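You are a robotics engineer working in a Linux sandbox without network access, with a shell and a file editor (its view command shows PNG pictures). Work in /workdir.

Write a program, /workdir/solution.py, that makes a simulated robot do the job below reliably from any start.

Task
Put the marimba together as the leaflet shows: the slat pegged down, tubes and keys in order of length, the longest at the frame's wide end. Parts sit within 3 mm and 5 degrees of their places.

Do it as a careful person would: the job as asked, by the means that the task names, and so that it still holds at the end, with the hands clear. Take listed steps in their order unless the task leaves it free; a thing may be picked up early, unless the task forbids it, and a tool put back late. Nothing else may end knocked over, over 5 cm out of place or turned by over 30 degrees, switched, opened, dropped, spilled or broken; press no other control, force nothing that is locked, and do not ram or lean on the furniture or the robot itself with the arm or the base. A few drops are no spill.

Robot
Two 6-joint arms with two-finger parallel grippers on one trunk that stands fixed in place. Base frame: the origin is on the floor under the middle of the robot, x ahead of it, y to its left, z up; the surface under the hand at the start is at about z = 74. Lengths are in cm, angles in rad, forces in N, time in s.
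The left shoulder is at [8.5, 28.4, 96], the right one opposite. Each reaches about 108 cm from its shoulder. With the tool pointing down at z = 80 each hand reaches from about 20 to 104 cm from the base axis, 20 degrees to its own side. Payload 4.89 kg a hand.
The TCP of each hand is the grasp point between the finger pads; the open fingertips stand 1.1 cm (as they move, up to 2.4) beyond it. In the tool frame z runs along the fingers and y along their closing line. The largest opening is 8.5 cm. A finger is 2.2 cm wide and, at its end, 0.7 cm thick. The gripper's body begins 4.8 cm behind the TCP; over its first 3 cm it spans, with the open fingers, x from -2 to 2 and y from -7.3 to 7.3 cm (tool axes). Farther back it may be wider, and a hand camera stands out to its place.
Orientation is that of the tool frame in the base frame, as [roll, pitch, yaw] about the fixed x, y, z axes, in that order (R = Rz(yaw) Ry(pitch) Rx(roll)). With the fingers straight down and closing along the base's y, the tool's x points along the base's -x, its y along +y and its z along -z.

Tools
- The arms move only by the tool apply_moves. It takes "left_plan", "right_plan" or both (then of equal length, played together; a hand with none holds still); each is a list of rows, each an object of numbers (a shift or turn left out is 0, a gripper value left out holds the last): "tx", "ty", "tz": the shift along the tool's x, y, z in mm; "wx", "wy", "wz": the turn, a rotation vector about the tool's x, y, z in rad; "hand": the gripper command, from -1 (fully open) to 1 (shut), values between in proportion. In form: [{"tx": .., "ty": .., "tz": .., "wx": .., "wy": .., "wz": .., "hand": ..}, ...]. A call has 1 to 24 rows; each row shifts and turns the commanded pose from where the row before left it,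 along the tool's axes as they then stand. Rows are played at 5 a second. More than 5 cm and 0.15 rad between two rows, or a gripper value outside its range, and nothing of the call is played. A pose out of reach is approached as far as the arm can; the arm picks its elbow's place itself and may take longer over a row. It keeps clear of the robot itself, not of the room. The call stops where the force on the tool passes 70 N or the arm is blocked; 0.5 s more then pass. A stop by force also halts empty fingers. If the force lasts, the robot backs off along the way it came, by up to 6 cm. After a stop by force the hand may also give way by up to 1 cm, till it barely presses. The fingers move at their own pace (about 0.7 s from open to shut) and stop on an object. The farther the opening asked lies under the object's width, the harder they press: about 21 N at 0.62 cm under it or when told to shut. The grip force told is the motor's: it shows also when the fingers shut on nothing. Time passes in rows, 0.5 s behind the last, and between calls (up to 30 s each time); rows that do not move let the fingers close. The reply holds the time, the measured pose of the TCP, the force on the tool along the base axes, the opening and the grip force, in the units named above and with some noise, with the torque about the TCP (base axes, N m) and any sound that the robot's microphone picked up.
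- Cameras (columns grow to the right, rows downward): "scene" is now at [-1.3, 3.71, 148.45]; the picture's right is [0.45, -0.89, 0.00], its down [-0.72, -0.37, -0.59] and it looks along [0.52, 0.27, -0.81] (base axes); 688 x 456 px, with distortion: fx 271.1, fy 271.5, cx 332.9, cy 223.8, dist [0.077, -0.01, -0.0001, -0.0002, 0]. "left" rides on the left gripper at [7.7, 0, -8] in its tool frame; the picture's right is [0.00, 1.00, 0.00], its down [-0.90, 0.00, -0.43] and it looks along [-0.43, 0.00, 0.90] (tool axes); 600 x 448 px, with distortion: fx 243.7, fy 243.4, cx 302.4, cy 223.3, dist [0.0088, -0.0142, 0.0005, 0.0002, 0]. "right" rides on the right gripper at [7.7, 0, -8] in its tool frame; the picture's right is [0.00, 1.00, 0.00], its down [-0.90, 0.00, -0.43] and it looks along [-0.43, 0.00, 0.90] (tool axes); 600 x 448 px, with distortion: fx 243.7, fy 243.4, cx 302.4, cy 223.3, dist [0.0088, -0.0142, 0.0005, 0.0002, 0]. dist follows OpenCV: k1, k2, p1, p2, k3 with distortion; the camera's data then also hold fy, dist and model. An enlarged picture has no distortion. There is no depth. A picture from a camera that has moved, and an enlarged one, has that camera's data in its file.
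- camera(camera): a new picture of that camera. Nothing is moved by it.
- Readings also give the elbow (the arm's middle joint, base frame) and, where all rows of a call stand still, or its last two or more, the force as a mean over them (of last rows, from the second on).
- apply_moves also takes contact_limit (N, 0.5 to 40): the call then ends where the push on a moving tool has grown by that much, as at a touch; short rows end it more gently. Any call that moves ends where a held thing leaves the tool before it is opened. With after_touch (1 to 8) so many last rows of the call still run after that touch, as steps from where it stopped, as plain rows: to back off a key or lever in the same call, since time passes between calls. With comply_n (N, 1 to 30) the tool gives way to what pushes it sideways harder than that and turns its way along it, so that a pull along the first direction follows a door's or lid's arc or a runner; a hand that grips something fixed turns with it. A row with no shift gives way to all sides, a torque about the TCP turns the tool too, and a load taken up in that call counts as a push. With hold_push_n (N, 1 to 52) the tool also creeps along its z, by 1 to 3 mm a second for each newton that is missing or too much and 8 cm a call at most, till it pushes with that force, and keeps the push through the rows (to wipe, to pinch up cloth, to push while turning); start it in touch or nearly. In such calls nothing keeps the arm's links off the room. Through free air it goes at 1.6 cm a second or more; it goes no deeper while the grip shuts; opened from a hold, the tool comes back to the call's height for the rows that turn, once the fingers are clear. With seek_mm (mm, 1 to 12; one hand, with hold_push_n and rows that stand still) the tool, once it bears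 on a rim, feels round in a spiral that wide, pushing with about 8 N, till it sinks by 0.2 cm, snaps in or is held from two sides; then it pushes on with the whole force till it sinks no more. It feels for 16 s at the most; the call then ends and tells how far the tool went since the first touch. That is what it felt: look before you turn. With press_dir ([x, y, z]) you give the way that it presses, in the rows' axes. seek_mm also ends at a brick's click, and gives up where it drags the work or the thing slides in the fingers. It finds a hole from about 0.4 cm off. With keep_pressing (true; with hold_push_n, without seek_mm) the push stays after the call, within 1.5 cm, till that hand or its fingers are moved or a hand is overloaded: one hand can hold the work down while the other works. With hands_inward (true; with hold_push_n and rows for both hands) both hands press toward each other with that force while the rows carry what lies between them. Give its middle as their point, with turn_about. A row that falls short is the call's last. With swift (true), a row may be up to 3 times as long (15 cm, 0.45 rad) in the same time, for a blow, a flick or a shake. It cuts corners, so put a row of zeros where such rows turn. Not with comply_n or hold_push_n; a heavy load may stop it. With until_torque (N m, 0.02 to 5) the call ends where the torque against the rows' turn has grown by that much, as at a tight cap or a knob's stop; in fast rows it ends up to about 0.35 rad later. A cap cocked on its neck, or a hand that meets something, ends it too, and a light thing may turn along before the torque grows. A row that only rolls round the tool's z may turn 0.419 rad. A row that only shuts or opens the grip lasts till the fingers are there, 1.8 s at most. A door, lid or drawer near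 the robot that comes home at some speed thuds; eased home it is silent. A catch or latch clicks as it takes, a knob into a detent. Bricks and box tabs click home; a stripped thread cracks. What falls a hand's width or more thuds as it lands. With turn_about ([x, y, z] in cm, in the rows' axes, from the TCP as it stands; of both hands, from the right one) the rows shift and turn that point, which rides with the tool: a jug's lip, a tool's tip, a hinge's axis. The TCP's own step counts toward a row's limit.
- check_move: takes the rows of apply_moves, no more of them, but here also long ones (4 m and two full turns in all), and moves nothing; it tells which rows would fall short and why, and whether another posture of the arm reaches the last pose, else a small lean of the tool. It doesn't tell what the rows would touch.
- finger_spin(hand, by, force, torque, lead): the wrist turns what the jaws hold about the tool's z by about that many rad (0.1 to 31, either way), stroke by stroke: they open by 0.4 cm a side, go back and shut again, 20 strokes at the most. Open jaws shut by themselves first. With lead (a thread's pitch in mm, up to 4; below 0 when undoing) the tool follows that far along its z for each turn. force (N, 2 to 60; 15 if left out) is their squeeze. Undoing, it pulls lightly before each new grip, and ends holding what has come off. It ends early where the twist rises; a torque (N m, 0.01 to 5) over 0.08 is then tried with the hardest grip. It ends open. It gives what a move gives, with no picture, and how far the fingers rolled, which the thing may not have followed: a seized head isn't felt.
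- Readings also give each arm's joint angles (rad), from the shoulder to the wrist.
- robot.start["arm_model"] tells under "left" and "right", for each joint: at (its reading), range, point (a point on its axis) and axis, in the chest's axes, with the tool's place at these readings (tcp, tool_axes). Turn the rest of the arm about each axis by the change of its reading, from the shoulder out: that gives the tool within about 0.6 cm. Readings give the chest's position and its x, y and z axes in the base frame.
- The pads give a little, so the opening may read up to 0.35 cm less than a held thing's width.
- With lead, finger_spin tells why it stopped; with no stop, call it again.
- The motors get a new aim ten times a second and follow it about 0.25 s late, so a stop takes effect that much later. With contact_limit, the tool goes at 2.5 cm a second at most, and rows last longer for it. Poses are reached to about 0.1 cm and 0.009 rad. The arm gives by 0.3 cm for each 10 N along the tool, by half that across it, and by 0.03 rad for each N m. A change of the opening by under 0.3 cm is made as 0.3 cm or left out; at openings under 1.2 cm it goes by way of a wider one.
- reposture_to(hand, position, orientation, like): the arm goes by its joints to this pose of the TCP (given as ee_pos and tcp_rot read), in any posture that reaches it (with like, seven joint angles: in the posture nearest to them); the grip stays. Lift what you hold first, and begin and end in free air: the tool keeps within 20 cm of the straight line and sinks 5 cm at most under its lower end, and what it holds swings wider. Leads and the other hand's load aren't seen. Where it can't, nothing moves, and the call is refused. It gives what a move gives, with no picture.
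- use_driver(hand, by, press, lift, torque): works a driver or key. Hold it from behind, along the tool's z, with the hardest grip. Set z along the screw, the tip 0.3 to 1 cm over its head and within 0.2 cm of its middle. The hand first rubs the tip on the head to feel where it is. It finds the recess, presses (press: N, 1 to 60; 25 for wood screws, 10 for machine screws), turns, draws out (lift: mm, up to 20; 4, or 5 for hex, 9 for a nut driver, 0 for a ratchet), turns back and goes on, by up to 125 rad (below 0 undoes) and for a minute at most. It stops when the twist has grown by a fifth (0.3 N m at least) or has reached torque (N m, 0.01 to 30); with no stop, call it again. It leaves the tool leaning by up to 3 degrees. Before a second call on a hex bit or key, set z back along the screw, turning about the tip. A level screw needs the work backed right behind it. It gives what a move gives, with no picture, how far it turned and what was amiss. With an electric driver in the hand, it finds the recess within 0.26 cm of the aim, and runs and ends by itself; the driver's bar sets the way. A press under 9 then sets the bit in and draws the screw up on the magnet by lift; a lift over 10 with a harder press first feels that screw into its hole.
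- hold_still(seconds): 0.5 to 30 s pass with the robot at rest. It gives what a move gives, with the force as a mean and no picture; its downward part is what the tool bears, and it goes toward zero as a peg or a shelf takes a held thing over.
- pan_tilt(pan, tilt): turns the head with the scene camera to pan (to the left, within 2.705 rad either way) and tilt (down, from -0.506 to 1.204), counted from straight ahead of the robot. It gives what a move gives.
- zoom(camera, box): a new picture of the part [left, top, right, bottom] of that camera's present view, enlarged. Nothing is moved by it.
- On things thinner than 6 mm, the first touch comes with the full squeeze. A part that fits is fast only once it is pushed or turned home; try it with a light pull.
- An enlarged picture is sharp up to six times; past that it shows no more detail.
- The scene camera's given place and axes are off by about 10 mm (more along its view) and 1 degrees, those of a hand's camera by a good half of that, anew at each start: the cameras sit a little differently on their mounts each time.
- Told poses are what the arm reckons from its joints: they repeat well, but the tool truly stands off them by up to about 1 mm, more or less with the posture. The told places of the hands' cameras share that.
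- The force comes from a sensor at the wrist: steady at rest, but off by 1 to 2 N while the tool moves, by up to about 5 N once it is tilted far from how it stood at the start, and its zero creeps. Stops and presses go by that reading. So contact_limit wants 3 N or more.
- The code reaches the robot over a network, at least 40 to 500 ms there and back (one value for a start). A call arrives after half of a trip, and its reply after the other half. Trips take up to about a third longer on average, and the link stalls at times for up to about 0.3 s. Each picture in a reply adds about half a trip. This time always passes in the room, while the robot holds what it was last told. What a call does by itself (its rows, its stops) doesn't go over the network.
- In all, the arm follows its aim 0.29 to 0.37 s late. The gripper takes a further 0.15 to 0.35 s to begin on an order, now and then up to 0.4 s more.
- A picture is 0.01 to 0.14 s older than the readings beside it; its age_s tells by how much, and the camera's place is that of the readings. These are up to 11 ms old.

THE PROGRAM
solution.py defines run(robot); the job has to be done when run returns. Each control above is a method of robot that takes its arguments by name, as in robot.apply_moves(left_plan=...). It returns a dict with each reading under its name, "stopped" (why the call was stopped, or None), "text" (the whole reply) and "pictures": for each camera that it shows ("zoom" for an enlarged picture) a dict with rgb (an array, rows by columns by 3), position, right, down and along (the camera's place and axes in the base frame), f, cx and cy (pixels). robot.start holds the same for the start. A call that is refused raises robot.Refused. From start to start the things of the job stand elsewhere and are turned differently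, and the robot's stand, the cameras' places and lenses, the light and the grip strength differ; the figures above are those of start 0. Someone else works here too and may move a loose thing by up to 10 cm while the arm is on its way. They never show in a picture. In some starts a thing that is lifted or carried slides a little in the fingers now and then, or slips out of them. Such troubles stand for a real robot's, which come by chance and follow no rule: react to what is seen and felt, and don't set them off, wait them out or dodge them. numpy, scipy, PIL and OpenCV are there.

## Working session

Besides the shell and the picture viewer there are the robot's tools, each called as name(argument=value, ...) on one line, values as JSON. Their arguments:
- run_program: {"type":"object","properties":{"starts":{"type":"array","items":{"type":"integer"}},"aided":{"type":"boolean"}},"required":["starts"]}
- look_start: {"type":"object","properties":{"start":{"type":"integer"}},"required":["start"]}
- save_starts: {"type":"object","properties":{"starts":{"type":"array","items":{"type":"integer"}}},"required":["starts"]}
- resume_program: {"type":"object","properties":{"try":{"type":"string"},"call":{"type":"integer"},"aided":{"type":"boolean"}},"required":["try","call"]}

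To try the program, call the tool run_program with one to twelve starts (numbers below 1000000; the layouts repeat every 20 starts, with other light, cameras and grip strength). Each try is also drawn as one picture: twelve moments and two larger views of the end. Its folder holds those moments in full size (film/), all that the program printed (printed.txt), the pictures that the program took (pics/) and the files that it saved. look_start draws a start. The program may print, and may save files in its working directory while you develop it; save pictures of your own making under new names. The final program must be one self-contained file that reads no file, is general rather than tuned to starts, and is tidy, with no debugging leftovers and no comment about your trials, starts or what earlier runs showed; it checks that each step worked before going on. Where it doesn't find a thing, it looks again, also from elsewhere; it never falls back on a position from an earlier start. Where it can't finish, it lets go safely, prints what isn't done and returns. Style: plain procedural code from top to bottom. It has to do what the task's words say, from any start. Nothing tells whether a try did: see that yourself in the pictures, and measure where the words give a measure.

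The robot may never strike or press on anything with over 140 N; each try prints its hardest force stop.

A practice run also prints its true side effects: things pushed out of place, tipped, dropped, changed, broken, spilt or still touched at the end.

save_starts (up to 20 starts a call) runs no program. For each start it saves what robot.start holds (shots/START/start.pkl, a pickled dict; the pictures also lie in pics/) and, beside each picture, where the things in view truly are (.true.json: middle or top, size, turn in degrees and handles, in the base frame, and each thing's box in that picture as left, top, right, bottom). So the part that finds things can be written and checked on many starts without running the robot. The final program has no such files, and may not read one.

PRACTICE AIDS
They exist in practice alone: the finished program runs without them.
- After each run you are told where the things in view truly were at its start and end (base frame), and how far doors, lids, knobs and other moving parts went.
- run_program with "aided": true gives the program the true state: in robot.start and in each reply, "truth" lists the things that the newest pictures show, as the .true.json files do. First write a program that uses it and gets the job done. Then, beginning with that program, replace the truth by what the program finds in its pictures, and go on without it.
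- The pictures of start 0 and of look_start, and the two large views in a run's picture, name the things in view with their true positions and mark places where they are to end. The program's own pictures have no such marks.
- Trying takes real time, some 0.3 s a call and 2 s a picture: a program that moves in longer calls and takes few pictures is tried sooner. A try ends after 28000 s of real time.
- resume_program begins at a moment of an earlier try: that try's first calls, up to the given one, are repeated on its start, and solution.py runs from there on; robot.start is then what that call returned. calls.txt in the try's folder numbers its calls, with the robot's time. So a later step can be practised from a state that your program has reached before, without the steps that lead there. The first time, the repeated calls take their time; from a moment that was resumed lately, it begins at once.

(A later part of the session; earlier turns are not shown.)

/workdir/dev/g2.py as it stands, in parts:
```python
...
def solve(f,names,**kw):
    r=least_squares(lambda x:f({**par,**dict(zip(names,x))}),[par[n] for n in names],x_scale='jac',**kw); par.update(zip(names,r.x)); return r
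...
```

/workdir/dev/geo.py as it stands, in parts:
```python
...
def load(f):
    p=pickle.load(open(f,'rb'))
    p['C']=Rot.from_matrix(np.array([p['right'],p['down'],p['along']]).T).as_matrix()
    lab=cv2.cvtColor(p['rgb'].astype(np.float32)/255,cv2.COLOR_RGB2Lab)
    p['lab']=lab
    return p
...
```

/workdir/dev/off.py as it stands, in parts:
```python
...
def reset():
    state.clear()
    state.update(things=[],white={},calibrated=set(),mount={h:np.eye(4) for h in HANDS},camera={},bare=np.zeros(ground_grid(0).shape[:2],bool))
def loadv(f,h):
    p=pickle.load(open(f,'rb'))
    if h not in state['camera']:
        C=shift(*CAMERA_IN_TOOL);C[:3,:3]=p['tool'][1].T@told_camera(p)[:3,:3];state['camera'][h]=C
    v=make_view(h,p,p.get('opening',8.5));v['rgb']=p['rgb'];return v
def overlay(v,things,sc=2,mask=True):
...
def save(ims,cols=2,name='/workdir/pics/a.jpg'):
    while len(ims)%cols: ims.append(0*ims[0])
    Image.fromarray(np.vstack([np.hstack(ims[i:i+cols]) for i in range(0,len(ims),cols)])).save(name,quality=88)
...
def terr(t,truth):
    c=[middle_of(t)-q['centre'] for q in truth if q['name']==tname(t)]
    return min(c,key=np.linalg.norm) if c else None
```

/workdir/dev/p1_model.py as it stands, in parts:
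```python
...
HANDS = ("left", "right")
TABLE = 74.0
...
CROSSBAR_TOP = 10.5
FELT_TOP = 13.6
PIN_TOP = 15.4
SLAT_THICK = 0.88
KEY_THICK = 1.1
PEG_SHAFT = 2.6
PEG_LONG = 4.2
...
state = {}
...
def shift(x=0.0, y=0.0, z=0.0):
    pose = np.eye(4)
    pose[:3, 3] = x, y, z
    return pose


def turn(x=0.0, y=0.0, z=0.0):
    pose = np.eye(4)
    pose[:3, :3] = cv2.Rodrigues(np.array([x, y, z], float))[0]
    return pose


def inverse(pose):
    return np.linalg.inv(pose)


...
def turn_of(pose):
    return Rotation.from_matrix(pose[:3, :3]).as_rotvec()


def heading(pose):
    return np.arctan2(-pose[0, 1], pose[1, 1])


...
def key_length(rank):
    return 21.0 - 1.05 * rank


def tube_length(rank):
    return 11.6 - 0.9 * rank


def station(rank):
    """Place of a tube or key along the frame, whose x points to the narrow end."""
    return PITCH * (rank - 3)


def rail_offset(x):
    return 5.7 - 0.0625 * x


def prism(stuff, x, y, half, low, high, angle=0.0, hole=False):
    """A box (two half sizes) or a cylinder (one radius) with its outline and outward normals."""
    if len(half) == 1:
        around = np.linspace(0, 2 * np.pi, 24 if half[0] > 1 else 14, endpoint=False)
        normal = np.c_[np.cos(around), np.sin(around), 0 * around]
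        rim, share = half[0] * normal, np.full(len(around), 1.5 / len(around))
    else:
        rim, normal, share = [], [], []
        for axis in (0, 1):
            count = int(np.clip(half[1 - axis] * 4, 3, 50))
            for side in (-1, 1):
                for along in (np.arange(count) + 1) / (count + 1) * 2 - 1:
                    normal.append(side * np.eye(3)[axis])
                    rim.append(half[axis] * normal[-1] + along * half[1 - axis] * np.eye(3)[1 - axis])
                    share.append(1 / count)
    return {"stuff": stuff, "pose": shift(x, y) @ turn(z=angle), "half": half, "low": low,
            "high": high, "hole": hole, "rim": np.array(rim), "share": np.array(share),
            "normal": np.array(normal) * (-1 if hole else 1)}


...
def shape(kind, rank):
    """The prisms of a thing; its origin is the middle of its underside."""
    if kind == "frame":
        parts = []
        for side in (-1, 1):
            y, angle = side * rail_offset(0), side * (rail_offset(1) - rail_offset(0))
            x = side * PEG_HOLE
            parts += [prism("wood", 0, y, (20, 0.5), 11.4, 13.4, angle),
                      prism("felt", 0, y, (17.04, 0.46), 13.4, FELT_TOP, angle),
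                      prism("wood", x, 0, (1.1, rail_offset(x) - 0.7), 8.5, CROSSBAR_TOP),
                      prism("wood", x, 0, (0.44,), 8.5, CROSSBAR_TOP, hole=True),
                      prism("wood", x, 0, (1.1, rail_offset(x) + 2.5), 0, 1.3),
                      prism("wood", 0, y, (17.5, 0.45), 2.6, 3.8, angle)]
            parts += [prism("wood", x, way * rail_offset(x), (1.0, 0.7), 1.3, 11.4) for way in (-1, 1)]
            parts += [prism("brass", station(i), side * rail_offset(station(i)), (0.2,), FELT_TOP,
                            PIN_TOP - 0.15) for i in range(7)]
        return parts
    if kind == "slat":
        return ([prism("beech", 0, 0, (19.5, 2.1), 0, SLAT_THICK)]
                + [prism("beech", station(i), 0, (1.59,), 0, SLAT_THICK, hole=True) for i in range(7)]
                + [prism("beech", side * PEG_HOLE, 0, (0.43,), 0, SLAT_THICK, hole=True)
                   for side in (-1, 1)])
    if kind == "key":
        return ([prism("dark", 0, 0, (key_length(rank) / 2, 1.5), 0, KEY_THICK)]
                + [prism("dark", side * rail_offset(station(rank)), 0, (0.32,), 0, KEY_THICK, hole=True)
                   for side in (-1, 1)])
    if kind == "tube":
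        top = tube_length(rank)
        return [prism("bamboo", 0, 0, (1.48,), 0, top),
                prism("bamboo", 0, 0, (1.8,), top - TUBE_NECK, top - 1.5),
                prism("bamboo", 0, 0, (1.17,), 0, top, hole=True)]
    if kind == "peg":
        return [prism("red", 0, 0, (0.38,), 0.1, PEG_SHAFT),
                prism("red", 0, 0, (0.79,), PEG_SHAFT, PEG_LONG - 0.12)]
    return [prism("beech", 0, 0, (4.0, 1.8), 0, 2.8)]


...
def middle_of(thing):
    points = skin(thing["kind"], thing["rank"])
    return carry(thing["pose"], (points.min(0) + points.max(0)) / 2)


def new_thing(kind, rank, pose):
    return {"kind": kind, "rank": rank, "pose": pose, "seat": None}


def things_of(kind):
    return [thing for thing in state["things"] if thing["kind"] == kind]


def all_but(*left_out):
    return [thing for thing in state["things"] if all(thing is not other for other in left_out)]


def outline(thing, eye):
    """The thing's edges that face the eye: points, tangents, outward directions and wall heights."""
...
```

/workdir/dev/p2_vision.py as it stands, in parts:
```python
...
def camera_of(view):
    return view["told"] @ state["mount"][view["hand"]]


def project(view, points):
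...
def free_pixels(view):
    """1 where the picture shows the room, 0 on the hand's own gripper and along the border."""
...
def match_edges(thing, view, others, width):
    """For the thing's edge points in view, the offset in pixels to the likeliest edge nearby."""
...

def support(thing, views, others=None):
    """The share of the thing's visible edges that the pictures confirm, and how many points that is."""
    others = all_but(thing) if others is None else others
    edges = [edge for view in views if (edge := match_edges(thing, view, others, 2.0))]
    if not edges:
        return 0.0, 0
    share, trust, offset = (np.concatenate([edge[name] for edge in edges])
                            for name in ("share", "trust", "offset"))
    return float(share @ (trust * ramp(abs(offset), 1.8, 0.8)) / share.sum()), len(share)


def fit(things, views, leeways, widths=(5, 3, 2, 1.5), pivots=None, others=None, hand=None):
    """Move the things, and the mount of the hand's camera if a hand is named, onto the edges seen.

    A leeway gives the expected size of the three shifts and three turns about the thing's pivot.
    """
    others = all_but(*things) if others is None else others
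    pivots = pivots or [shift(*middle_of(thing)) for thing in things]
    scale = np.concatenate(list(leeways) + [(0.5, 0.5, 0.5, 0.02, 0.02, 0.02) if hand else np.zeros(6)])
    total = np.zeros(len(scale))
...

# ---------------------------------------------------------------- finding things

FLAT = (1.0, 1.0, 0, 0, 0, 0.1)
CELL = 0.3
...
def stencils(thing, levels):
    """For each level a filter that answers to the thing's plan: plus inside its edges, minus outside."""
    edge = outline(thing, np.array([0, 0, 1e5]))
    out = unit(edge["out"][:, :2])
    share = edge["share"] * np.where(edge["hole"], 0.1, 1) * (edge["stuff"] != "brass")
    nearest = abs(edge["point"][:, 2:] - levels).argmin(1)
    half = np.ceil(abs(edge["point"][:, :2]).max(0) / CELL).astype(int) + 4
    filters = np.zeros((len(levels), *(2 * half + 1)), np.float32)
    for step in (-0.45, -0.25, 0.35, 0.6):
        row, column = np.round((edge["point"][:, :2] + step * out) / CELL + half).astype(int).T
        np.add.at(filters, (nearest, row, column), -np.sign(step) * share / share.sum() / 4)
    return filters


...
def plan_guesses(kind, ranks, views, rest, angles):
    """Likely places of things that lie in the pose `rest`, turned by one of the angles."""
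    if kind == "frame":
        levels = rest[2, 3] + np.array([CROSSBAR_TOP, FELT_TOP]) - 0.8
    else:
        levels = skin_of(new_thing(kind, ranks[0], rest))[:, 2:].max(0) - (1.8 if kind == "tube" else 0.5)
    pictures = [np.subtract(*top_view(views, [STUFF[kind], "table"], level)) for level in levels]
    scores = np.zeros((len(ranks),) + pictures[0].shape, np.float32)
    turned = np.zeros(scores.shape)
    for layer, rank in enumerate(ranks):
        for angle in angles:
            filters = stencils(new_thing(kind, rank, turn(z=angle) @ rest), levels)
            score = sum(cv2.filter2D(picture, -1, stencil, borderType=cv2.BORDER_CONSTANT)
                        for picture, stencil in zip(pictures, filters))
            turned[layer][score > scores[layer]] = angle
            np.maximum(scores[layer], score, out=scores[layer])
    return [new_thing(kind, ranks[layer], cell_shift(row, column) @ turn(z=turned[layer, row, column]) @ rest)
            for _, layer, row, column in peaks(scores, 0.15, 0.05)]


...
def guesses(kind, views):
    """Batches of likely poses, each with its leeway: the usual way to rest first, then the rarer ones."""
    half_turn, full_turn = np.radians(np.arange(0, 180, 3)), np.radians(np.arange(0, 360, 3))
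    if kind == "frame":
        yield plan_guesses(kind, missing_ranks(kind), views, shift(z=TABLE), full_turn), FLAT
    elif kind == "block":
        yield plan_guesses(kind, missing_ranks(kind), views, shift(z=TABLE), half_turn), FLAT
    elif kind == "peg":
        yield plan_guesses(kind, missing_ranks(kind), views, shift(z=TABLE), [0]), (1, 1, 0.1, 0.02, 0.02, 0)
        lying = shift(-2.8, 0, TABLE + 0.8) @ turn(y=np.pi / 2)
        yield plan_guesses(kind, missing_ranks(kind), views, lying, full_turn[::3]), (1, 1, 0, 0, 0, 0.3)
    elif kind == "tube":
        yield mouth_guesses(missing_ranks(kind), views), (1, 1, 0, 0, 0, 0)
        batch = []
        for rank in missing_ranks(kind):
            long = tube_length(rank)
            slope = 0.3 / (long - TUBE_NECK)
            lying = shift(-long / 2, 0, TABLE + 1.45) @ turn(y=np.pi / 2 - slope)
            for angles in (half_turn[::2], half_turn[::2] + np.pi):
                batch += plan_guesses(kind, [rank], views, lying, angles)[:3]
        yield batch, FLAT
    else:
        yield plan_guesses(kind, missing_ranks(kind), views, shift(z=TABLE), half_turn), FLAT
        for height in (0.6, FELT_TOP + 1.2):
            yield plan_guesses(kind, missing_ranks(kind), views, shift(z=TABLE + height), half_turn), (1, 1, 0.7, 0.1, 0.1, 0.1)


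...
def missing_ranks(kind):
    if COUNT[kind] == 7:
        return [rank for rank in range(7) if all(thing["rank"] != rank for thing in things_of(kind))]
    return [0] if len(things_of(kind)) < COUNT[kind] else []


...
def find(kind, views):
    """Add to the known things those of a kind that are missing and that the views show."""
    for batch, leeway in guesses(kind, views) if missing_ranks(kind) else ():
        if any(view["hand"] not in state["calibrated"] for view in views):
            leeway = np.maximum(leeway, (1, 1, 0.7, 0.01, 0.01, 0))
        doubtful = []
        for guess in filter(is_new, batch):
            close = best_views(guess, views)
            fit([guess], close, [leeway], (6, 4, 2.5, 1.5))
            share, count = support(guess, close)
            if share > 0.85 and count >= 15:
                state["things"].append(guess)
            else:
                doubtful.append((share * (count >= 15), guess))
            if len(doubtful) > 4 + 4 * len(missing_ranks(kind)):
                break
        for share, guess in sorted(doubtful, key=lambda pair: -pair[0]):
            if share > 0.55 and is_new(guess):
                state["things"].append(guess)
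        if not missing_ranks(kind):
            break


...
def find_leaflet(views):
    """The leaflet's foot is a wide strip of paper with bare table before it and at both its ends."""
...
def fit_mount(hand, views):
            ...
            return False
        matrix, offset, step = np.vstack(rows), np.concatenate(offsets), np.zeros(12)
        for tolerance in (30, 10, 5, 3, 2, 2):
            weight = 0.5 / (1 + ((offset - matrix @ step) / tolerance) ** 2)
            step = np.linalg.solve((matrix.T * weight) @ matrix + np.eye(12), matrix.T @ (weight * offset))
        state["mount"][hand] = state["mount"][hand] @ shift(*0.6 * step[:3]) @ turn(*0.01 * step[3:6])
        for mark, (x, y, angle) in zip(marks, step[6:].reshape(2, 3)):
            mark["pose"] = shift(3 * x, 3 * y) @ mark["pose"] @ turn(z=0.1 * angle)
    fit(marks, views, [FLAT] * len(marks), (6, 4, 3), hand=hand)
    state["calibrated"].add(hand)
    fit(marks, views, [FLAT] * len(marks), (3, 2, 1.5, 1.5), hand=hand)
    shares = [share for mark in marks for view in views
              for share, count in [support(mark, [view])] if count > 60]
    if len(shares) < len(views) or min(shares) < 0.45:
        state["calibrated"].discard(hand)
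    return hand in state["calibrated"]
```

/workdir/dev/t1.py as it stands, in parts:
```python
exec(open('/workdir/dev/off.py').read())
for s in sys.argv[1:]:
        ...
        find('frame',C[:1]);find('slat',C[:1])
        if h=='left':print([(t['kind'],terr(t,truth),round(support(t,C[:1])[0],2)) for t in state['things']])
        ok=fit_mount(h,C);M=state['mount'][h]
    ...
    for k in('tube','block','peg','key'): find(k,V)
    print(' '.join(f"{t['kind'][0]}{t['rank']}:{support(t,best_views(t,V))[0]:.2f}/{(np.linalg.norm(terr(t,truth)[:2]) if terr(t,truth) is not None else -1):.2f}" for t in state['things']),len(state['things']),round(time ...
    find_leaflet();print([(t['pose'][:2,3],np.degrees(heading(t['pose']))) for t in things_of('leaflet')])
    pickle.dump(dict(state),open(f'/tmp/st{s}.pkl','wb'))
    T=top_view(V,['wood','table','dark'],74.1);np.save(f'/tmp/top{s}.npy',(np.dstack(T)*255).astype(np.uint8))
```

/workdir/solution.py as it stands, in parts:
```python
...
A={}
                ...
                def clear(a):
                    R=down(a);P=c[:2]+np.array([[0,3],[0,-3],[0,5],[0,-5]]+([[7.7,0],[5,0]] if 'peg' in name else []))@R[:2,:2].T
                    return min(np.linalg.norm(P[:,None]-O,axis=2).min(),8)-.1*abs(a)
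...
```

View /workdir/pics/a.jpg

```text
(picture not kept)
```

```bash
cd /workdir/dev; cat > t3.py <<'E'
exec(open('/workdir/dev/off.py').read())
P=dict(r0=5.7,sl=.0625,rl=20,rw=.5,rlo=11.4,rhi=13.4,fl=17.04,fw=.46,fhi=13.6,cx=18.4,cw=1.1,cy=-.7,clo=8.5,chi=10.5,hr=.44,tw=1.0,ty=2.4,thi=1.3,sw=.4,slo=2.5,shi=3.5,lw=.8,ld=.7,pr=.2,ph=15.25,pit=4.8,
 SL=19.5,SW=2.1,ST=.88,SH=1.59,SP=.43,BL=4,BW=1.8,BH=2.8,TR=1.48,TC=1.8,TI=1.17,TN=1.8,TM=1.5,TH=11.6,KW=1.5,KT=1.1,KL=21,PR=.38,PH=.79,PS=2.6,PT=4.08)
cache={}
def shape(kind,rank):
    k=(kind,rank,tuple(P.values()))
    if k not in cache: cache[k]=shape_(kind,rank,**P)
    return cache[k]
def shape_(kind,rank,**P):
    globals().update({'_'+k:v for k,v in P.items()});ro=lambda x:_r0-_sl*x
    if kind=='frame':
        parts=[]
        for side in(-1,1):
            y,angle,x=side*_r0,-side*_sl,side*_cx
            parts+=[prism("wood",0,y,(_rl,_rw),_rlo,_rhi,angle),prism("felt",0,y,(_fl,_fw),_rhi,_fhi,angle),prism("wood",x,0,(_cw,ro(x)+_cy),_clo,_chi),prism("wood",x,0,(_hr,),_clo,_chi,hole=True),prism('wood',x,0,(_tw,ro(x)+_ty),0,_thi),prism('wood',0,y,(17.6,_sw),_slo,_shi,angle)]
            parts+=[prism('wood',x,w*ro(x),(_lw,_ld),_thi,_rlo) for w in(-1,1)]
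            parts+=[prism('brass',_pit*i,side*ro(_pit*i),(_pr,),_fhi,_ph) for i in range(-3,4)]
        return parts
    if kind=='slat': return [prism("beech",0,0,(_SL,_SW),0,_ST)]+[prism("beech",station(i),0,(_SH,),0,_ST,hole=True) for i in range(7)]+[prism("beech",s*18.4,0,(_SP,),0,_ST,hole=True) for s in(-1,1)]
    if kind=='key': return [prism("dark",0,0,((_KL-1.05*rank)/2,_KW),0,_KT)]+[prism("dark",s*rail_offset(station(rank)),0,(.32,),0,_KT,hole=True) for s in(-1,1)]
    if kind=='tube':
        top=_TH-.9*rank;return [prism("bamboo",0,0,(_TR,),0,top),prism("bamboo",0,0,(_TC,),top-_TN,top-_TM),prism("bamboo",0,0,(_TI,),0,top,hole=True)]
    if kind=='peg': return [prism("red",0,0,(_PR,),.1,_PS),prism("red",0,0,(_PH,),_PS,_PT)]
    return [prism("beech",0,0,(_BL,_BW),0,_BH)]
src=open('p1_model.py').read();a=src.index('def prism');exec(src[a:src.index('@lru',a)].replace('int(np.clip(half[1 - axis] * 4, 3, 50))','(3 if half[1-axis]<1.3 else 8 if half[1-axis]<3 else 20 if half[1-axis]<13 else 50)'))
D=[]
for s in(0,5,17,18):
    reset();state.update(pickle.load(open(f'/tmp/st{s}.pkl','rb')));state['calibrated']=set(HANDS)
    if s==5: f=things_of('frame')[0];f['pose']=f['pose']@turn(z=np.pi)
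    state['things']=all_but(*things_of('leaflet'))
    V=[loadv(f'/workdir/runs/007_start{s}/{c}{h}{k}.pkl',h) for h in HANDS for c in 'cu' for k in range(4)]
    for v in V:
        v['maps']={k:m for k,m in v['maps'].items() if k not in('light','frame','table','paper')};free_pixels(v)
    if s==5: fit(things_of('frame'),V[:4],[FLAT],(12,8,5,3,2));print(support(things_of('frame')[0],V[:4]))
    D.append((dict(state),V))
    if len(D)==3:break
names=list(P)
for it,w in enumerate((3,2,1.5)):
    H=np.diag([1/(.3 if n!='sl' else .01)**2 for n in names]);H[names.index('pit'),names.index('pit')]=1e10;g=np.zeros(len(names));rms=[]
    for st,V in D:
        state.clear();state.update(st);T=state['things'];n=len(names);m=n+6*len(V)+3*len(T);A=np.zeros((m,m));b=np.zeros(m)
        for iv,v in enumerate(V):
            eye=camera_of(v)[:3,3]
            for k,t in enumerate(T):
                if np.linalg.norm(middle_of(t)-eye)>52: continue
                e=match_edges(t,v,all_but(t),w)
                if e is None: continue
                o=outline(t,eye);idx=cKDTree(np.c_[o['point'],o['out']]).query(np.c_[e['point'],e['out']])[1]
                pull=100*((project(v,e['point'][:,None]+.01*np.eye(3))-e['pixel'][:,None])*e['normal'][:,None]).sum(2)
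                J=np.zeros((len(pull),m))
                for j,nm in enumerate(names):
                    if (nm[0].islower() and t['kind']=='frame') or (nm[0].isupper() and nm[0].lower()==t['kind'][0]):
                        x=P[nm];P[nm]=x+1e-6;o2=outline(t,eye);P[nm]=x
                        if len(o2['point'])==len(o['point']): J[:,j]=((o2['point']-o['point'])[idx]*pull).sum(1)/1e-6
                J[:,n+6*iv:n+6*iv+6]=-np.c_[pull,np.cross(e['point']-eye,pull)]
                c=n+6*len(V)+3*k;J[:,c:c+2]=pull[:,:2];J[:,c+2]=np.cross(e['point']-t['pose'][:3,3],pull)[:,2]
                W=e['trust']/(1+(e['offset']/(.4*w))**2);A+=(J.T*W)@J;b+=J.T@(W*e['offset']);rms.append(abs(e['offset']))
        A[n:,n:]+=np.diag(1/np.r_[np.tile([.2,.2,.2,.005,.005,.005],len(V)),np.tile([.3,.3,.02],len(T))]**2)
        K=np.linalg.solve(A[n:,n:],np.c_[A[n:,:n],b[n:]]);H+=A[:n,:n]-A[:n,n:]@K[:,:n];g+=b[:n]-A[:n,n:]@K[:,n];st['K']=K
    dp=np.linalg.solve(H,g)
    for j,nm in enumerate(names):P[nm]+=dp[j]
    for st,V in D:
        x=st['K'][:,-1]-st['K'][:,:-1]@dp
        for iv,v in enumerate(V):
            d=x[6*iv:6*iv+6];v['told'][:3,3]+=d[:3];v['told'][:3,:3]=turn(*d[3:])[:3,:3]@v['told'][:3,:3];v['d']=v.get('d',0)+d
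        for k,t in enumerate(st['things']):
            d=x[6*len(V)+3*k:][:3];t['pose'][:2,3]+=d[:2];t['pose'][:3,:3]=turn(z=d[2])[:3,:3]@t['pose'][:3,:3]
    print(np.median(np.concatenate(rms)))
print({k:round(float(v),3) for k,v in P.items()})
for st,V in D[:2]: print(np.array([np.r_[v['d'][:3]*10,v['d'][3:]*1000] for v in V]).T.round(1))
E
time python3 t3.py
```

```text
(0.7610601871252157, 4327)
0.5755446925759315
0.29086656123399734
0.21107075363397598
{'r0': 5.703, 'sl': 0.062, 'rl': 19.974, 'rw': 0.433, 'rlo': 11.228, 'rhi': 13.376, 'fl': 16.982, 'fw': 0.406, 'fhi': 13.646, 'cx': 18.404, 'cw': 1.094, 'cy': -0.759, 'clo': 8.452, 'chi': 10.412, 'hr': 0.413, 'tw': 0.927, 'ty': 2.438, 'thi': 0.998, 'sw': 0.364, 'slo': 1.962, 'shi': 3.109, 'lw': 0.793, 'ld': 0.658, 'pr': 0.184, 'ph': 15.179, 'pit': 4.8, 'SL': 19.474, 'SW': 2.067, 'ST': 0.819, 'SH': 1.584, 'SP': 0.421, 'BL': 3.985, 'BW': 1.793, 'BH': 2.698, 'TR': 1.459, 'TC': 1.781, 'TI': 1.142, 'TN': 1.781, 'TM': 1.485, 'TH': 11.514, 'KW': 1.488, 'KT': 1.022, 'KL': 20.935, 'PR': 0.36, 'PH': 0.746, 'PS': 2.491, 'PT': 3.967}
[[ 0.3  1.  -0.7  0.1  0.4  0.4  0.9  0.5 -0.2 -0.4 -1.  -0.9 -0.3 -0.1 -0.  -0.5]
 [ 0.8  0.9  0.4  0.3  0.8 -0.2  1.2  2.3  0.2  0.2 -0.2  0.  -0.   0.2 -0.5 -1. ]
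 [-0.6 -0.5 -0.8 -0.7 -0.6 -0.4 -0.1 -1.1 -0.3  0.  -0.6 -0.4  0.  -0.3 -1.1 -0.8]
 [-2.1 -2.6 -1.3 -1.5 -1.3 -0.9 -3.1 -4.7 -2.5 -3.5 -2.8 -2.6 -2.2 -2.6 -0.1 -0.4]
 [-2.  -1.  -3.5 -2.  -0.8 -2.4 -1.7 -2.6 -0.1  0.3 -3.3 -1.5 -0.5  1.7  1.8  0.2]
 [ 4.   4.2  4.5  3.7  4.3  3.9  2.9  4.3 -2.2 -1.8 -1.5 -2.  -1.8 -2.  -0.2 -0.8]]
[[-0.1 -0.   0.4  0.1  0.2 -0.2 -0.3 -0.3 -0.4 -0.7 -0.2 -0.3  0.  -0.6  1.  -0.3]
 [-0.  -0.5 -0.3 -0.3  0.3  0.4  0.1 -0.3 -0.1 -0.5 -0.5 -0.1  0.3 -0.3  1.5  0.9]
 [-0.7 -0.6 -0.9 -0.9 -0.7 -0.6 -1.  -0.8 -0.9 -0.7 -0.8 -1.  -1.  -0.7 -0.4 -1.1]
 [-0.8  0.7  0.4 -0.4 -1.1 -2.2 -1.2  0.5  0.7  0.9  1.6  0.7  0.   0.6 -3.4 -2.3]
 [-1.6 -1.3  0.2 -1.3  0.2 -0.1  0.2 -1.1 -1.5 -2.1 -0.8 -1.6 -1.4 -1.8  2.8 -2.6]
 [ 0.   0.5  0.7  0.6  0.2  1.5  2.9 -0.3 -0.9 -0.3  0.  -0.8 -0.8 -3.  -3.6 -1. ]]
real	0m36.152s
user	0m49.039s
sys	0m0.945s
```

```bash
cd /workdir/dev; python3 - <<'E'
s=open('p1_model.py').read()
for a,b in (('FELT_TOP = 13.6','FELT_TOP = 13.7'),('SLAT_THICK = 0.88','SLAT_THICK = 0.8'),('KEY_THICK = 1.1','KEY_THICK = 1.0'),('PEG_SHAFT = 2.6','PEG_SHAFT = 2.5'),
 ('(20, 0.5), 11.4, 13.4, angle','(20, 0.44), 11.3, 13.44, angle'),('(17.04, 0.46), 13.4, FELT_TOP','(17, 0.41), 13.44, FELT_TOP'),('(0.44,), 8.5','(0.42,), 8.5'),
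 ('(1.1, rail_offset(x) + 2.5), 0, 1.3','(0.94, rail_offset(x) + 2.45), 0, 1.05'),('(17.5, 0.45), 2.6, 3.8','(17.6, 0.37), 2.0, 3.2'),('(1.0, 0.7), 1.3, 11.4','(0.8, 0.67), 1.05, 11.3'),
 ('(0.2,), FELT_TOP','(0.19,), FELT_TOP'),('(19.5, 2.1)','(19.48, 2.08)'),('(0.43,), 0, SLAT','(0.42,), 0, SLAT'),('(key_length(rank) / 2, 1.5)','(key_length(rank) / 2 - 0.02, 1.49)'),
 ('(1.48,), 0, top','(1.47,), 0, top'),('(1.8,), top -','(1.79,), top -'),('(1.17,)','(1.15,)'),('(0.38,), 0.1','(0.37,), 0.1'),('(0.79,), PEG_SHAFT, PEG_LONG - 0.12','(0.77,), PEG_SHAFT, PEG_LONG - 0.15'),('0, 2.8)','0, 2.75)')):
    assert a in s,a
    s=s.replace(a,b)
open('p1_model.py','w').write(s)
s=open('p2_vision.py').read()
s=s.replace('levels = rest[2, 3] + np.array([CROSSBAR_TOP, FELT_TOP]) - 0.8','levels = TABLE + np.array([0.5, 2.6, CROSSBAR_TOP - 0.9, FELT_TOP - 1.1])')
s=s.replace('''        yield plan_guesses(kind, missing_ranks(kind), views, shift(z=TABLE), full_turn), FLAT
''','''        yield [new_thing(kind, 0, guess["pose"] @ turn(z=angle))
               for guess in plan_guesses(kind, [0], views, shift(z=TABLE), full_turn) for angle in (0, np.pi)], FLAT
''')
s=s.replace('''    share = edge["share"] * np.where(edge["hole"], 0.1, 1) * (edge["stuff"] != "brass")
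''','''    share = edge["share"] * np.where(edge["hole"], 0.1, 1)
    if thing["kind"] == "frame":
        share = 1.0 * (edge["stuff"] == "wood") * ~edge["hole"]
''').replace('''    for step in (-0.45, -0.25, 0.35, 0.6):''','''    for step in (-0.4, -0.3, 0.8, 1.1) if thing["kind"] == "frame" else (-0.45, -0.25, 0.35, 0.6):''').replace('/ CELL).astype(int) + 4\n    filters','/ CELL).astype(int) + 5\n    filters')
s=s.replace('fit([guess], close, [leeway], (6, 4, 2.5, 1.5))','fit([guess], close, [leeway], (8, 6, 4, 2.5, 1.5) if kind == "frame" else (6, 4, 2.5, 1.5))')
open('p2_vision.py','w').write(s)
E
cat > t2.py <<'E'
exec(open('/workdir/dev/off.py').read())
for s in sys.argv[1:]:
  for h in HANDS:
   for k in (0,1):
    reset();d=f'/workdir/runs/007_start{s}/';truth=pickle.load(open(d+'truth.pkl','rb'))
    V=[loadv(d+f'c{h}{k}.pkl',h)];t0=time.time();find('frame',V);print(s,h,k,[(terr(t,truth),round(np.degrees(heading(t['pose']))),round(support(t,V)[0],2)) for t in state['things']],round(time.time()-t0,1))
E
export OMP_NUM_THREADS=1 OPENBLAS_NUM_THREADS=1; (python3 t2.py 0 2 5 >/tmp/a.txt 2>&1 & python3 t2.py 13 17 18 >/tmp/b.txt 2>&1; wait); cat /tmp/a.txt /tmp/b.txt | cut -c1-150
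```

```text
0 left 0 [(array([ 0.67, -0.11, -0.47]), -93, 0.82)] 5.5
0 left 1 [(array([ 0.39,  0.62, -0.49]), -93, 0.86)] 5.3
0 right 0 [(array([ 0.11, -0.09, -0.38]), -93, 0.84)] 6.2
0 right 1 [(array([ 0.29,  0.19, -0.33]), -93, 0.88)] 6.0
2 left 0 [(array([-1.3 , -0.37,  0.56]), -83, 0.87)] 5.0
2 left 1 [(array([-0.29, -1.31,  0.54]), -83, 0.87)] 5.1
2 right 0 [(array([-0.25,  0.48,  1.04]), -83, 0.84)] 5.9
2 right 1 [(array([-0.52, -0.16,  0.92]), -83, 0.89)] 5.0
5 left 0 [(array([-0.51,  0.31, -0.64]), -88, 0.87)] 5.0
5 left 1 [(array([-0.54, -0.28, -0.66]), -88, 0.9)] 5.1
5 right 0 [(array([-0.35,  0.28, -0.2 ]), -87, 0.9)] 5.4
5 right 1 [(array([-0.45, -0.04, -0.18]), -87, 0.95)] 5.0
13 left 0 [(array([0.43, 0.42, 0.32]), -79, 0.86)] 5.0
13 left 1 [(array([-0.09,  0.67,  0.33]), -79, 0.87)] 5.4
13 right 0 [(array([ 0.25, -0.6 , -0.43]), -79, 0.75)] 6.3
13 right 1 [(array([ 0.63, -0.07, -0.47]), -79, 0.82)] 6.2
17 left 0 [(array([ 0.73,  0.47, -0.47]), -87, 0.89)] 5.8
17 left 1 [(array([-0.07,  0.89, -0.46]), -87, 0.84)] 6.1
17 right 0 [(array([-0.27, -0.13, -0.4 ]), -86, 0.81)] 5.9
17 right 1 [(array([ 0.05, -0.17, -0.38]), -86, 0.86)] 5.0
18 left 0 [(array([ 0.12, -0.5 , -0.46]), -94, 0.88)] 5.0
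18 left 1 [(array([ 0.43, -0.11, -0.41]), -94, 0.86)] 5.1
18 right 0 [(array([-0.31, -0.48,  0.61]), -94, 0.86)] 4.9
18 right 1 [(array([ 0.28, -0.37,  0.69]), -94, 0.93)] 5.0
```

```bash
cd /workdir/dev
python3 - <<'E'
s=open('t1.py').read()
s=s.replace("    print(' '.join(","    for h in HANDS: fit(state['things'],[v for v in V if v['hand']==h],[(.3,.3,0,0,0,.02)]*len(state['things']),(3,2,1.5),hand=h);M=state['mount'][h];print(M[:3,3],turn_of(M)*1000)\n    print(' '.join(").replace('find_leaflet()','find_leaflet(V)').replace("        if h=='left':print","        if 0:print")
open('t1.py','w').write(s)
E
export OMP_NUM_THREADS=1 OPENBLAS_NUM_THREADS=1; (python3 t1.py 0 2 5 >/tmp/a.txt 2>&1 & python3 t1.py 13 17 18 >/tmp/b.txt 2>&1; wait); cat /tmp/a.txt /tmp/b.txt | awk '/True|False/{print substr($0,1,62);next}{print}'
```

```text
0 left True [ 0.38 -0.19 -0.69] [ 9.82 -6.75 -1.88] [-0.11  0.
0 right True [ 0.18 -0.01 -0.3 ] [-0.43  3.1  -0.59] [-0.02  0
[ 0.34 -0.19 -0.68] [10.24 -5.21 -6.75]
[ 0.21 -0.01 -0.32] [-0.51  1.89 -0.87]
f0:0.74/0.21 s0:0.73/0.22 t1:0.89/0.10 t0:0.82/0.20 t2:0.78/0.25 t3:0.63/0.25 t5:0.65/0.30 t6:0.73/-1.00 t4:0.74/0.19 b0:0.88/-1.00 p0:0.85/0.18 p0:0.81/0.13 k1:0.74/0.31 k4:0.44/0.33 k5:0.98/0.20 k3:0.94/0.17 k6:0.92/-1.00 k2:0.78/0.34 k0:0.49/0.38 19 31.7
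[(array([76.4, 21.2]), np.float64(-4.5))]
2 left True [0.3  0.56 1.15] [-10.    -0.42   3.08] [ 0.   -0.
2 right True [-0.39 -0.26  1.13] [-3.46 -6.43 -2.97] [ 0.11 -0
[0.36 0.57 1.15] [-9.46 -2.45  6.38]
[-0.34 -0.25  1.13] [-3.12 -8.27 -1.  ]
f0:0.78/0.20 s0:0.86/0.16 t0:0.75/0.09 t4:0.77/0.16 t2:0.75/0.14 t1:0.79/0.07 t3:0.70/0.11 t5:0.77/0.05 t6:0.69/-1.00 b0:0.97/-1.00 p0:0.90/0.14 p0:0.92/0.18 k3:0.96/0.18 k1:0.95/0.14 k0:0.87/0.15 k6:0.89/-1.00 k4:0.88/0.13 k5:0.95/0.20 k2:0.96/0.20 19 27.6
[(array([79.1,  9.2]), np.float64(4.5))]
5 left True [-0.31  0.42 -0.29] [-5.56 -0.57 -8.6 ] [-0.07 -0.
5 right True [-0.43  0.1   0.05] [-5.49  3.   11.76] [-0.01 -0
[-0.31  0.44 -0.29] [-4.98 -0.7  -8.92]
[-0.44  0.09  0.06] [-5.43  3.35 10.23]
f0:0.90/0.05 s0:0.93/0.03 t2:0.87/0.01 t4:0.86/0.08 t1:0.83/0.11 t3:0.82/0.11 t0:0.82/0.05 t5:0.81/0.03 t6:0.76/-1.00 b0:0.93/-1.00 p0:0.94/0.07 p0:0.88/0.04 k1:0.98/0.07 k4:0.98/0.03 k6:0.95/-1.00 k2:0.97/0.08 k5:0.96/0.13 k0:0.86/0.07 k3:0.95/0.05 19 28.3
[(array([71.6,  7.4]), np.float64(1.5000000000000002))]
13 left True [-0.32 -0.7   0.18] [-2.83 -1.18  6.25] [-0.02  0
13 right True [ 0.66 -0.05 -0.42] [ 0.66 -3.51  2.44] [ 0.01 -
[-0.42 -0.69  0.21] [-2.71  2.41 -0.28]
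[ 0.61 -0.05 -0.42] [ 0.86 -1.97 -0.94]
f0:0.77/0.05 s0:0.81/0.10 t1:0.84/0.14 t5:0.83/0.13 t2:0.74/0.06 t6:0.78/-1.00 t0:0.74/0.05 t4:0.74/0.08 t3:0.71/0.11 b0:0.92/-1.00 p0:0.90/0.11 p0:0.83/0.06 k0:0.94/0.03 k2:0.97/0.02 k6:0.90/-1.00 k4:0.91/0.06 k1:0.92/0.06 k3:0.94/0.08 k5:0.97/0.08 19 30.2
[(array([74.3, 35.9]), np.float64(7.499999999999999))]
17 left True [-0.81 -0.4  -0.68] [  2.81  11.84 -10.11] [-0.01
17 right True [ 0.03  0.09 -0.15] [-7.73  4.38  3.08] [0.   0.
[-0.69 -0.39 -0.68] [ 3.13  7.87 -3.97]
[ 0.04  0.08 -0.15] [-7.72  4.38  0.54]
f0:0.87/0.09 s0:0.91/0.11 t1:0.81/0.09 t6:0.80/-1.00 t0:0.76/0.11 t4:0.76/0.15 t5:0.66/0.27 t2:0.77/0.13 t3:0.78/0.06 b0:0.97/-1.00 p0:0.89/0.07 p0:0.87/0.07 k1:0.96/0.10 k3:0.92/0.11 k4:0.98/0.08 k5:0.97/0.09 k0:0.91/0.10 k6:0.87/-1.00 k2:0.98/0.09 19 29.1
[(array([85.7,  5. ]), np.float64(3.0000000000000004))]
18 left True [ 0.12  0.16 -0.39] [ 2.47  9.27 12.79] [ 0.02 -0
18 right True [0.52 0.23 0.73] [10.38  0.24  8.43] [-0.06  0.0
[ 0.11  0.19 -0.41] [3.32 9.79 9.41]
[0.55 0.24 0.74] [10.72 -0.93  9.07]
f0:0.84/0.07 s0:0.90/0.08 t1:0.86/0.01 t4:0.82/0.11 t3:0.76/0.11 t2:0.76/0.08 t5:0.64/0.22 t0:0.74/0.17 t6:0.77/-1.00 b0:0.97/-1.00 p0:0.93/0.15 p0:0.82/0.06 k1:0.97/0.14 k5:0.89/0.10 k2:0.96/0.09 k3:0.95/0.12 k0:0.97/0.09 k4:0.89/0.16 k6:0.94/-1.00 19 28.6
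[(array([82.1, 25.4]), np.float64(-0.0))]
```

```bash
cd /workdir/dev; python3 - <<'E'
s=open('p2_vision.py').read()
a=s.index('def fit(');b=s.index('# ---------------------------------------------------------------- finding')
s=s[:a]+'''def fit(things, views, leeways, widths=(5, 3, 2, 1.5), pivots=None, hands=()):
    """Move the things, and the camera mounts of the named hands, onto the edges seen.

    A leeway gives the expected size of the three shifts and three turns about the thing's pivot.
    """
    pivots = pivots or [shift(*middle_of(thing)) for thing in things]
    scale = np.concatenate(list(leeways) + [(0.5, 0.5, 0.5, 0.02, 0.02, 0.02)] * len(hands))
    total = np.zeros(len(scale))
    for width in widths:
        blocks, offsets, trusts = [], [], []
        for index, thing in enumerate(things):
            for view in views:
                edge = match_edges(thing, view, all_but(thing), width)
                if edge is None:
                    continue
                moved = project(view, edge["point"][:, None] + 0.01 * np.eye(3)) - edge["pixel"][:, None]
                pull = 100 * (moved * edge["normal"][:, None]).sum(2)
                movers = [(index, pivots[index], 1)]
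                if view["hand"] in hands:
                    movers.append((len(things) + hands.index(view["hand"]), camera_of(view), -1))
                block = np.zeros((len(pull), len(scale)))
                for slot, pivot, sign in movers:
                    moment = np.cross(edge["point"] - pivot[:3, 3], pull)
                    block[:, 6 * slot:6 * slot + 6] = sign * np.c_[pull @ pivot[:3, :3], moment @ pivot[:3, :3]]
                blocks.append(block * scale)
                offsets.append(edge["offset"])
                trusts.append(edge["trust"])
        if not blocks:
            return
        matrix, offset, trust = np.vstack(blocks), np.concatenate(offsets), np.concatenate(trusts)
        step = np.zeros(len(scale))
        for tolerance in np.linspace(width, 0.3 * width, 6):
            weight = trust / (1 + ((offset - matrix @ step) / tolerance) ** 2)
            step = np.linalg.solve((matrix.T * weight) @ matrix + np.eye(len(scale)),
                                   matrix.T @ (weight * offset) - total)
        total += step
        changes = [shift(*row[:3]) @ turn(*row[3:]) for row in (step * scale).reshape(-1, 6)]
        for thing, pivot, change in zip(things, pivots, changes):
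            thing["pose"] = pivot @ change @ inverse(pivot) @ thing["pose"]
        for hand, change in zip(hands, changes[len(things):]):
            state["mount"][hand] = state["mount"][hand] @ change


'''+s[b:]
s=s.replace('hand=hand)','hands=[hand])')
s=s.replace('''def support(thing, views, others=None):''','def support(thing, views):').replace('''    others = all_but(thing) if others is None else others
    edges = [edge for view in views if (edge := match_edges(thing, view, others, 2.0))]''','''    edges = [edge for view in views if (edge := match_edges(thing, view, all_but(thing), 2.0))]''')
open('p2_vision.py','w').write(s)
s=open('t1.py').read()
a=s.index("    for h in HANDS: fit(");b=s.index("    print(' '.join")
s=s[:a]+"    fit(state['things'],V,[(.3,.3,0,0,0,.02)]*len(state['things']),(3,2,1.5),hands=HANDS)\n"+s[b:]
open('t1.py','w').write(s)
E
python3 t1.py 2 | tail -2
cat > t4.py <<'E'
exec(open('/workdir/dev/off.py').read())
reset();state.update(pickle.load(open('/tmp/st2.pkl','rb')));d='/workdir/runs/006_start2/';F=things_of('frame')[0];ims=[]
for c,kind,gz in(('s','slat',76.4),('p','peg',79.2),('t','tube',None),('k','key',76.55)):
    h='right' if c=='p' else 'left';V=[loadv(d+f'{c}{k}.pkl',h) for k in range(5)]
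    T0=V[0]['tool'].copy();t=min(things_of(kind),key=lambda t:np.linalg.norm(t['pose'][:2,3]-T0[:2,3]))
    fit([t],V[:1],[FLAT],(8,5,3,2));print(kind,t['rank'],'pre',support(t,V[:1]),T0[2,3],[v['opening'] for v in V])
    T0[2,3]=gz or 74+tube_length(t['rank'])+1.2;G=inverse(T0)@t['pose'];print(G[:3,3],turn_of(t['pose']))
    for k in(1,2,3):
        v=V[k];t['pose']=v['tool']@G;piv=v['tool']@shift(z=2)
        fit([t,F],[v],[(.5,.1,.3,.02,.1,.02),(.2,.2,.1,.003,.003,.01)],(10,6,4,2,1.5),[piv,F['pose']@shift(z=13)]);G=inverse(v['tool'])@t['pose']
        R=inverse(F['pose'])@t['pose']
        print(k,G[:3,3],'in frame',R[:3,3],turn_of(R)*100,np.round(support(t,[v]),2),np.round(support(F,[v]),2),F['pose'][:3,3])
        if k==2: ims.append(overlay(v,[t,F]+things_of('slat')*(c!='s'),2)[:760,200:1000])
    fit([t,F],V[4:],[(.5,.5,.3,.03,.03,.03),(.2,.2,.1,.003,.003,.01)],(10,6,4,2,1.5));R=inverse(F['pose'])@t['pose'];print('after',R[:3,3],turn_of(R)*100,np.round(support(t,V[4:]),2))
save(ims,2)
E
python3 t4.py
```

```text
f0:0.83/0.14 s0:0.94/0.13 t0:0.82/0.04 t4:0.78/0.14 t2:0.80/0.12 t1:0.78/0.08 t3:0.78/0.05 t5:0.80/0.06 t6:0.70/-1.00 b0:0.97/-1.00 p0:0.93/0.12 p0:0.92/0.14 k3:0.95/0.16 k1:0.97/0.06 k0:0.94/0.13 k6:0.89/-1.00 k4:0.89/0.09 k5:0.94/0.17 k2:0.99/0.16 19 28.1
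[(array([79.1,  9.2]), np.float64(4.5))]Traceback (most recent call last):
  File "/workdir/dev/t4.py", line 4, in <module>
    h='right' if c=='p' else 'left';V=[loadv(d+f'{c}{k}.pkl',h) for k in range(5)]
                                       ~~~~~^^^^^^^^^^^^^^^^^^^
  File "<string>", line 9, in loadv
FileNotFoundError: [Errno 2] No such file or directory: '/workdir/runs/006_start2/s4.pkl'
```

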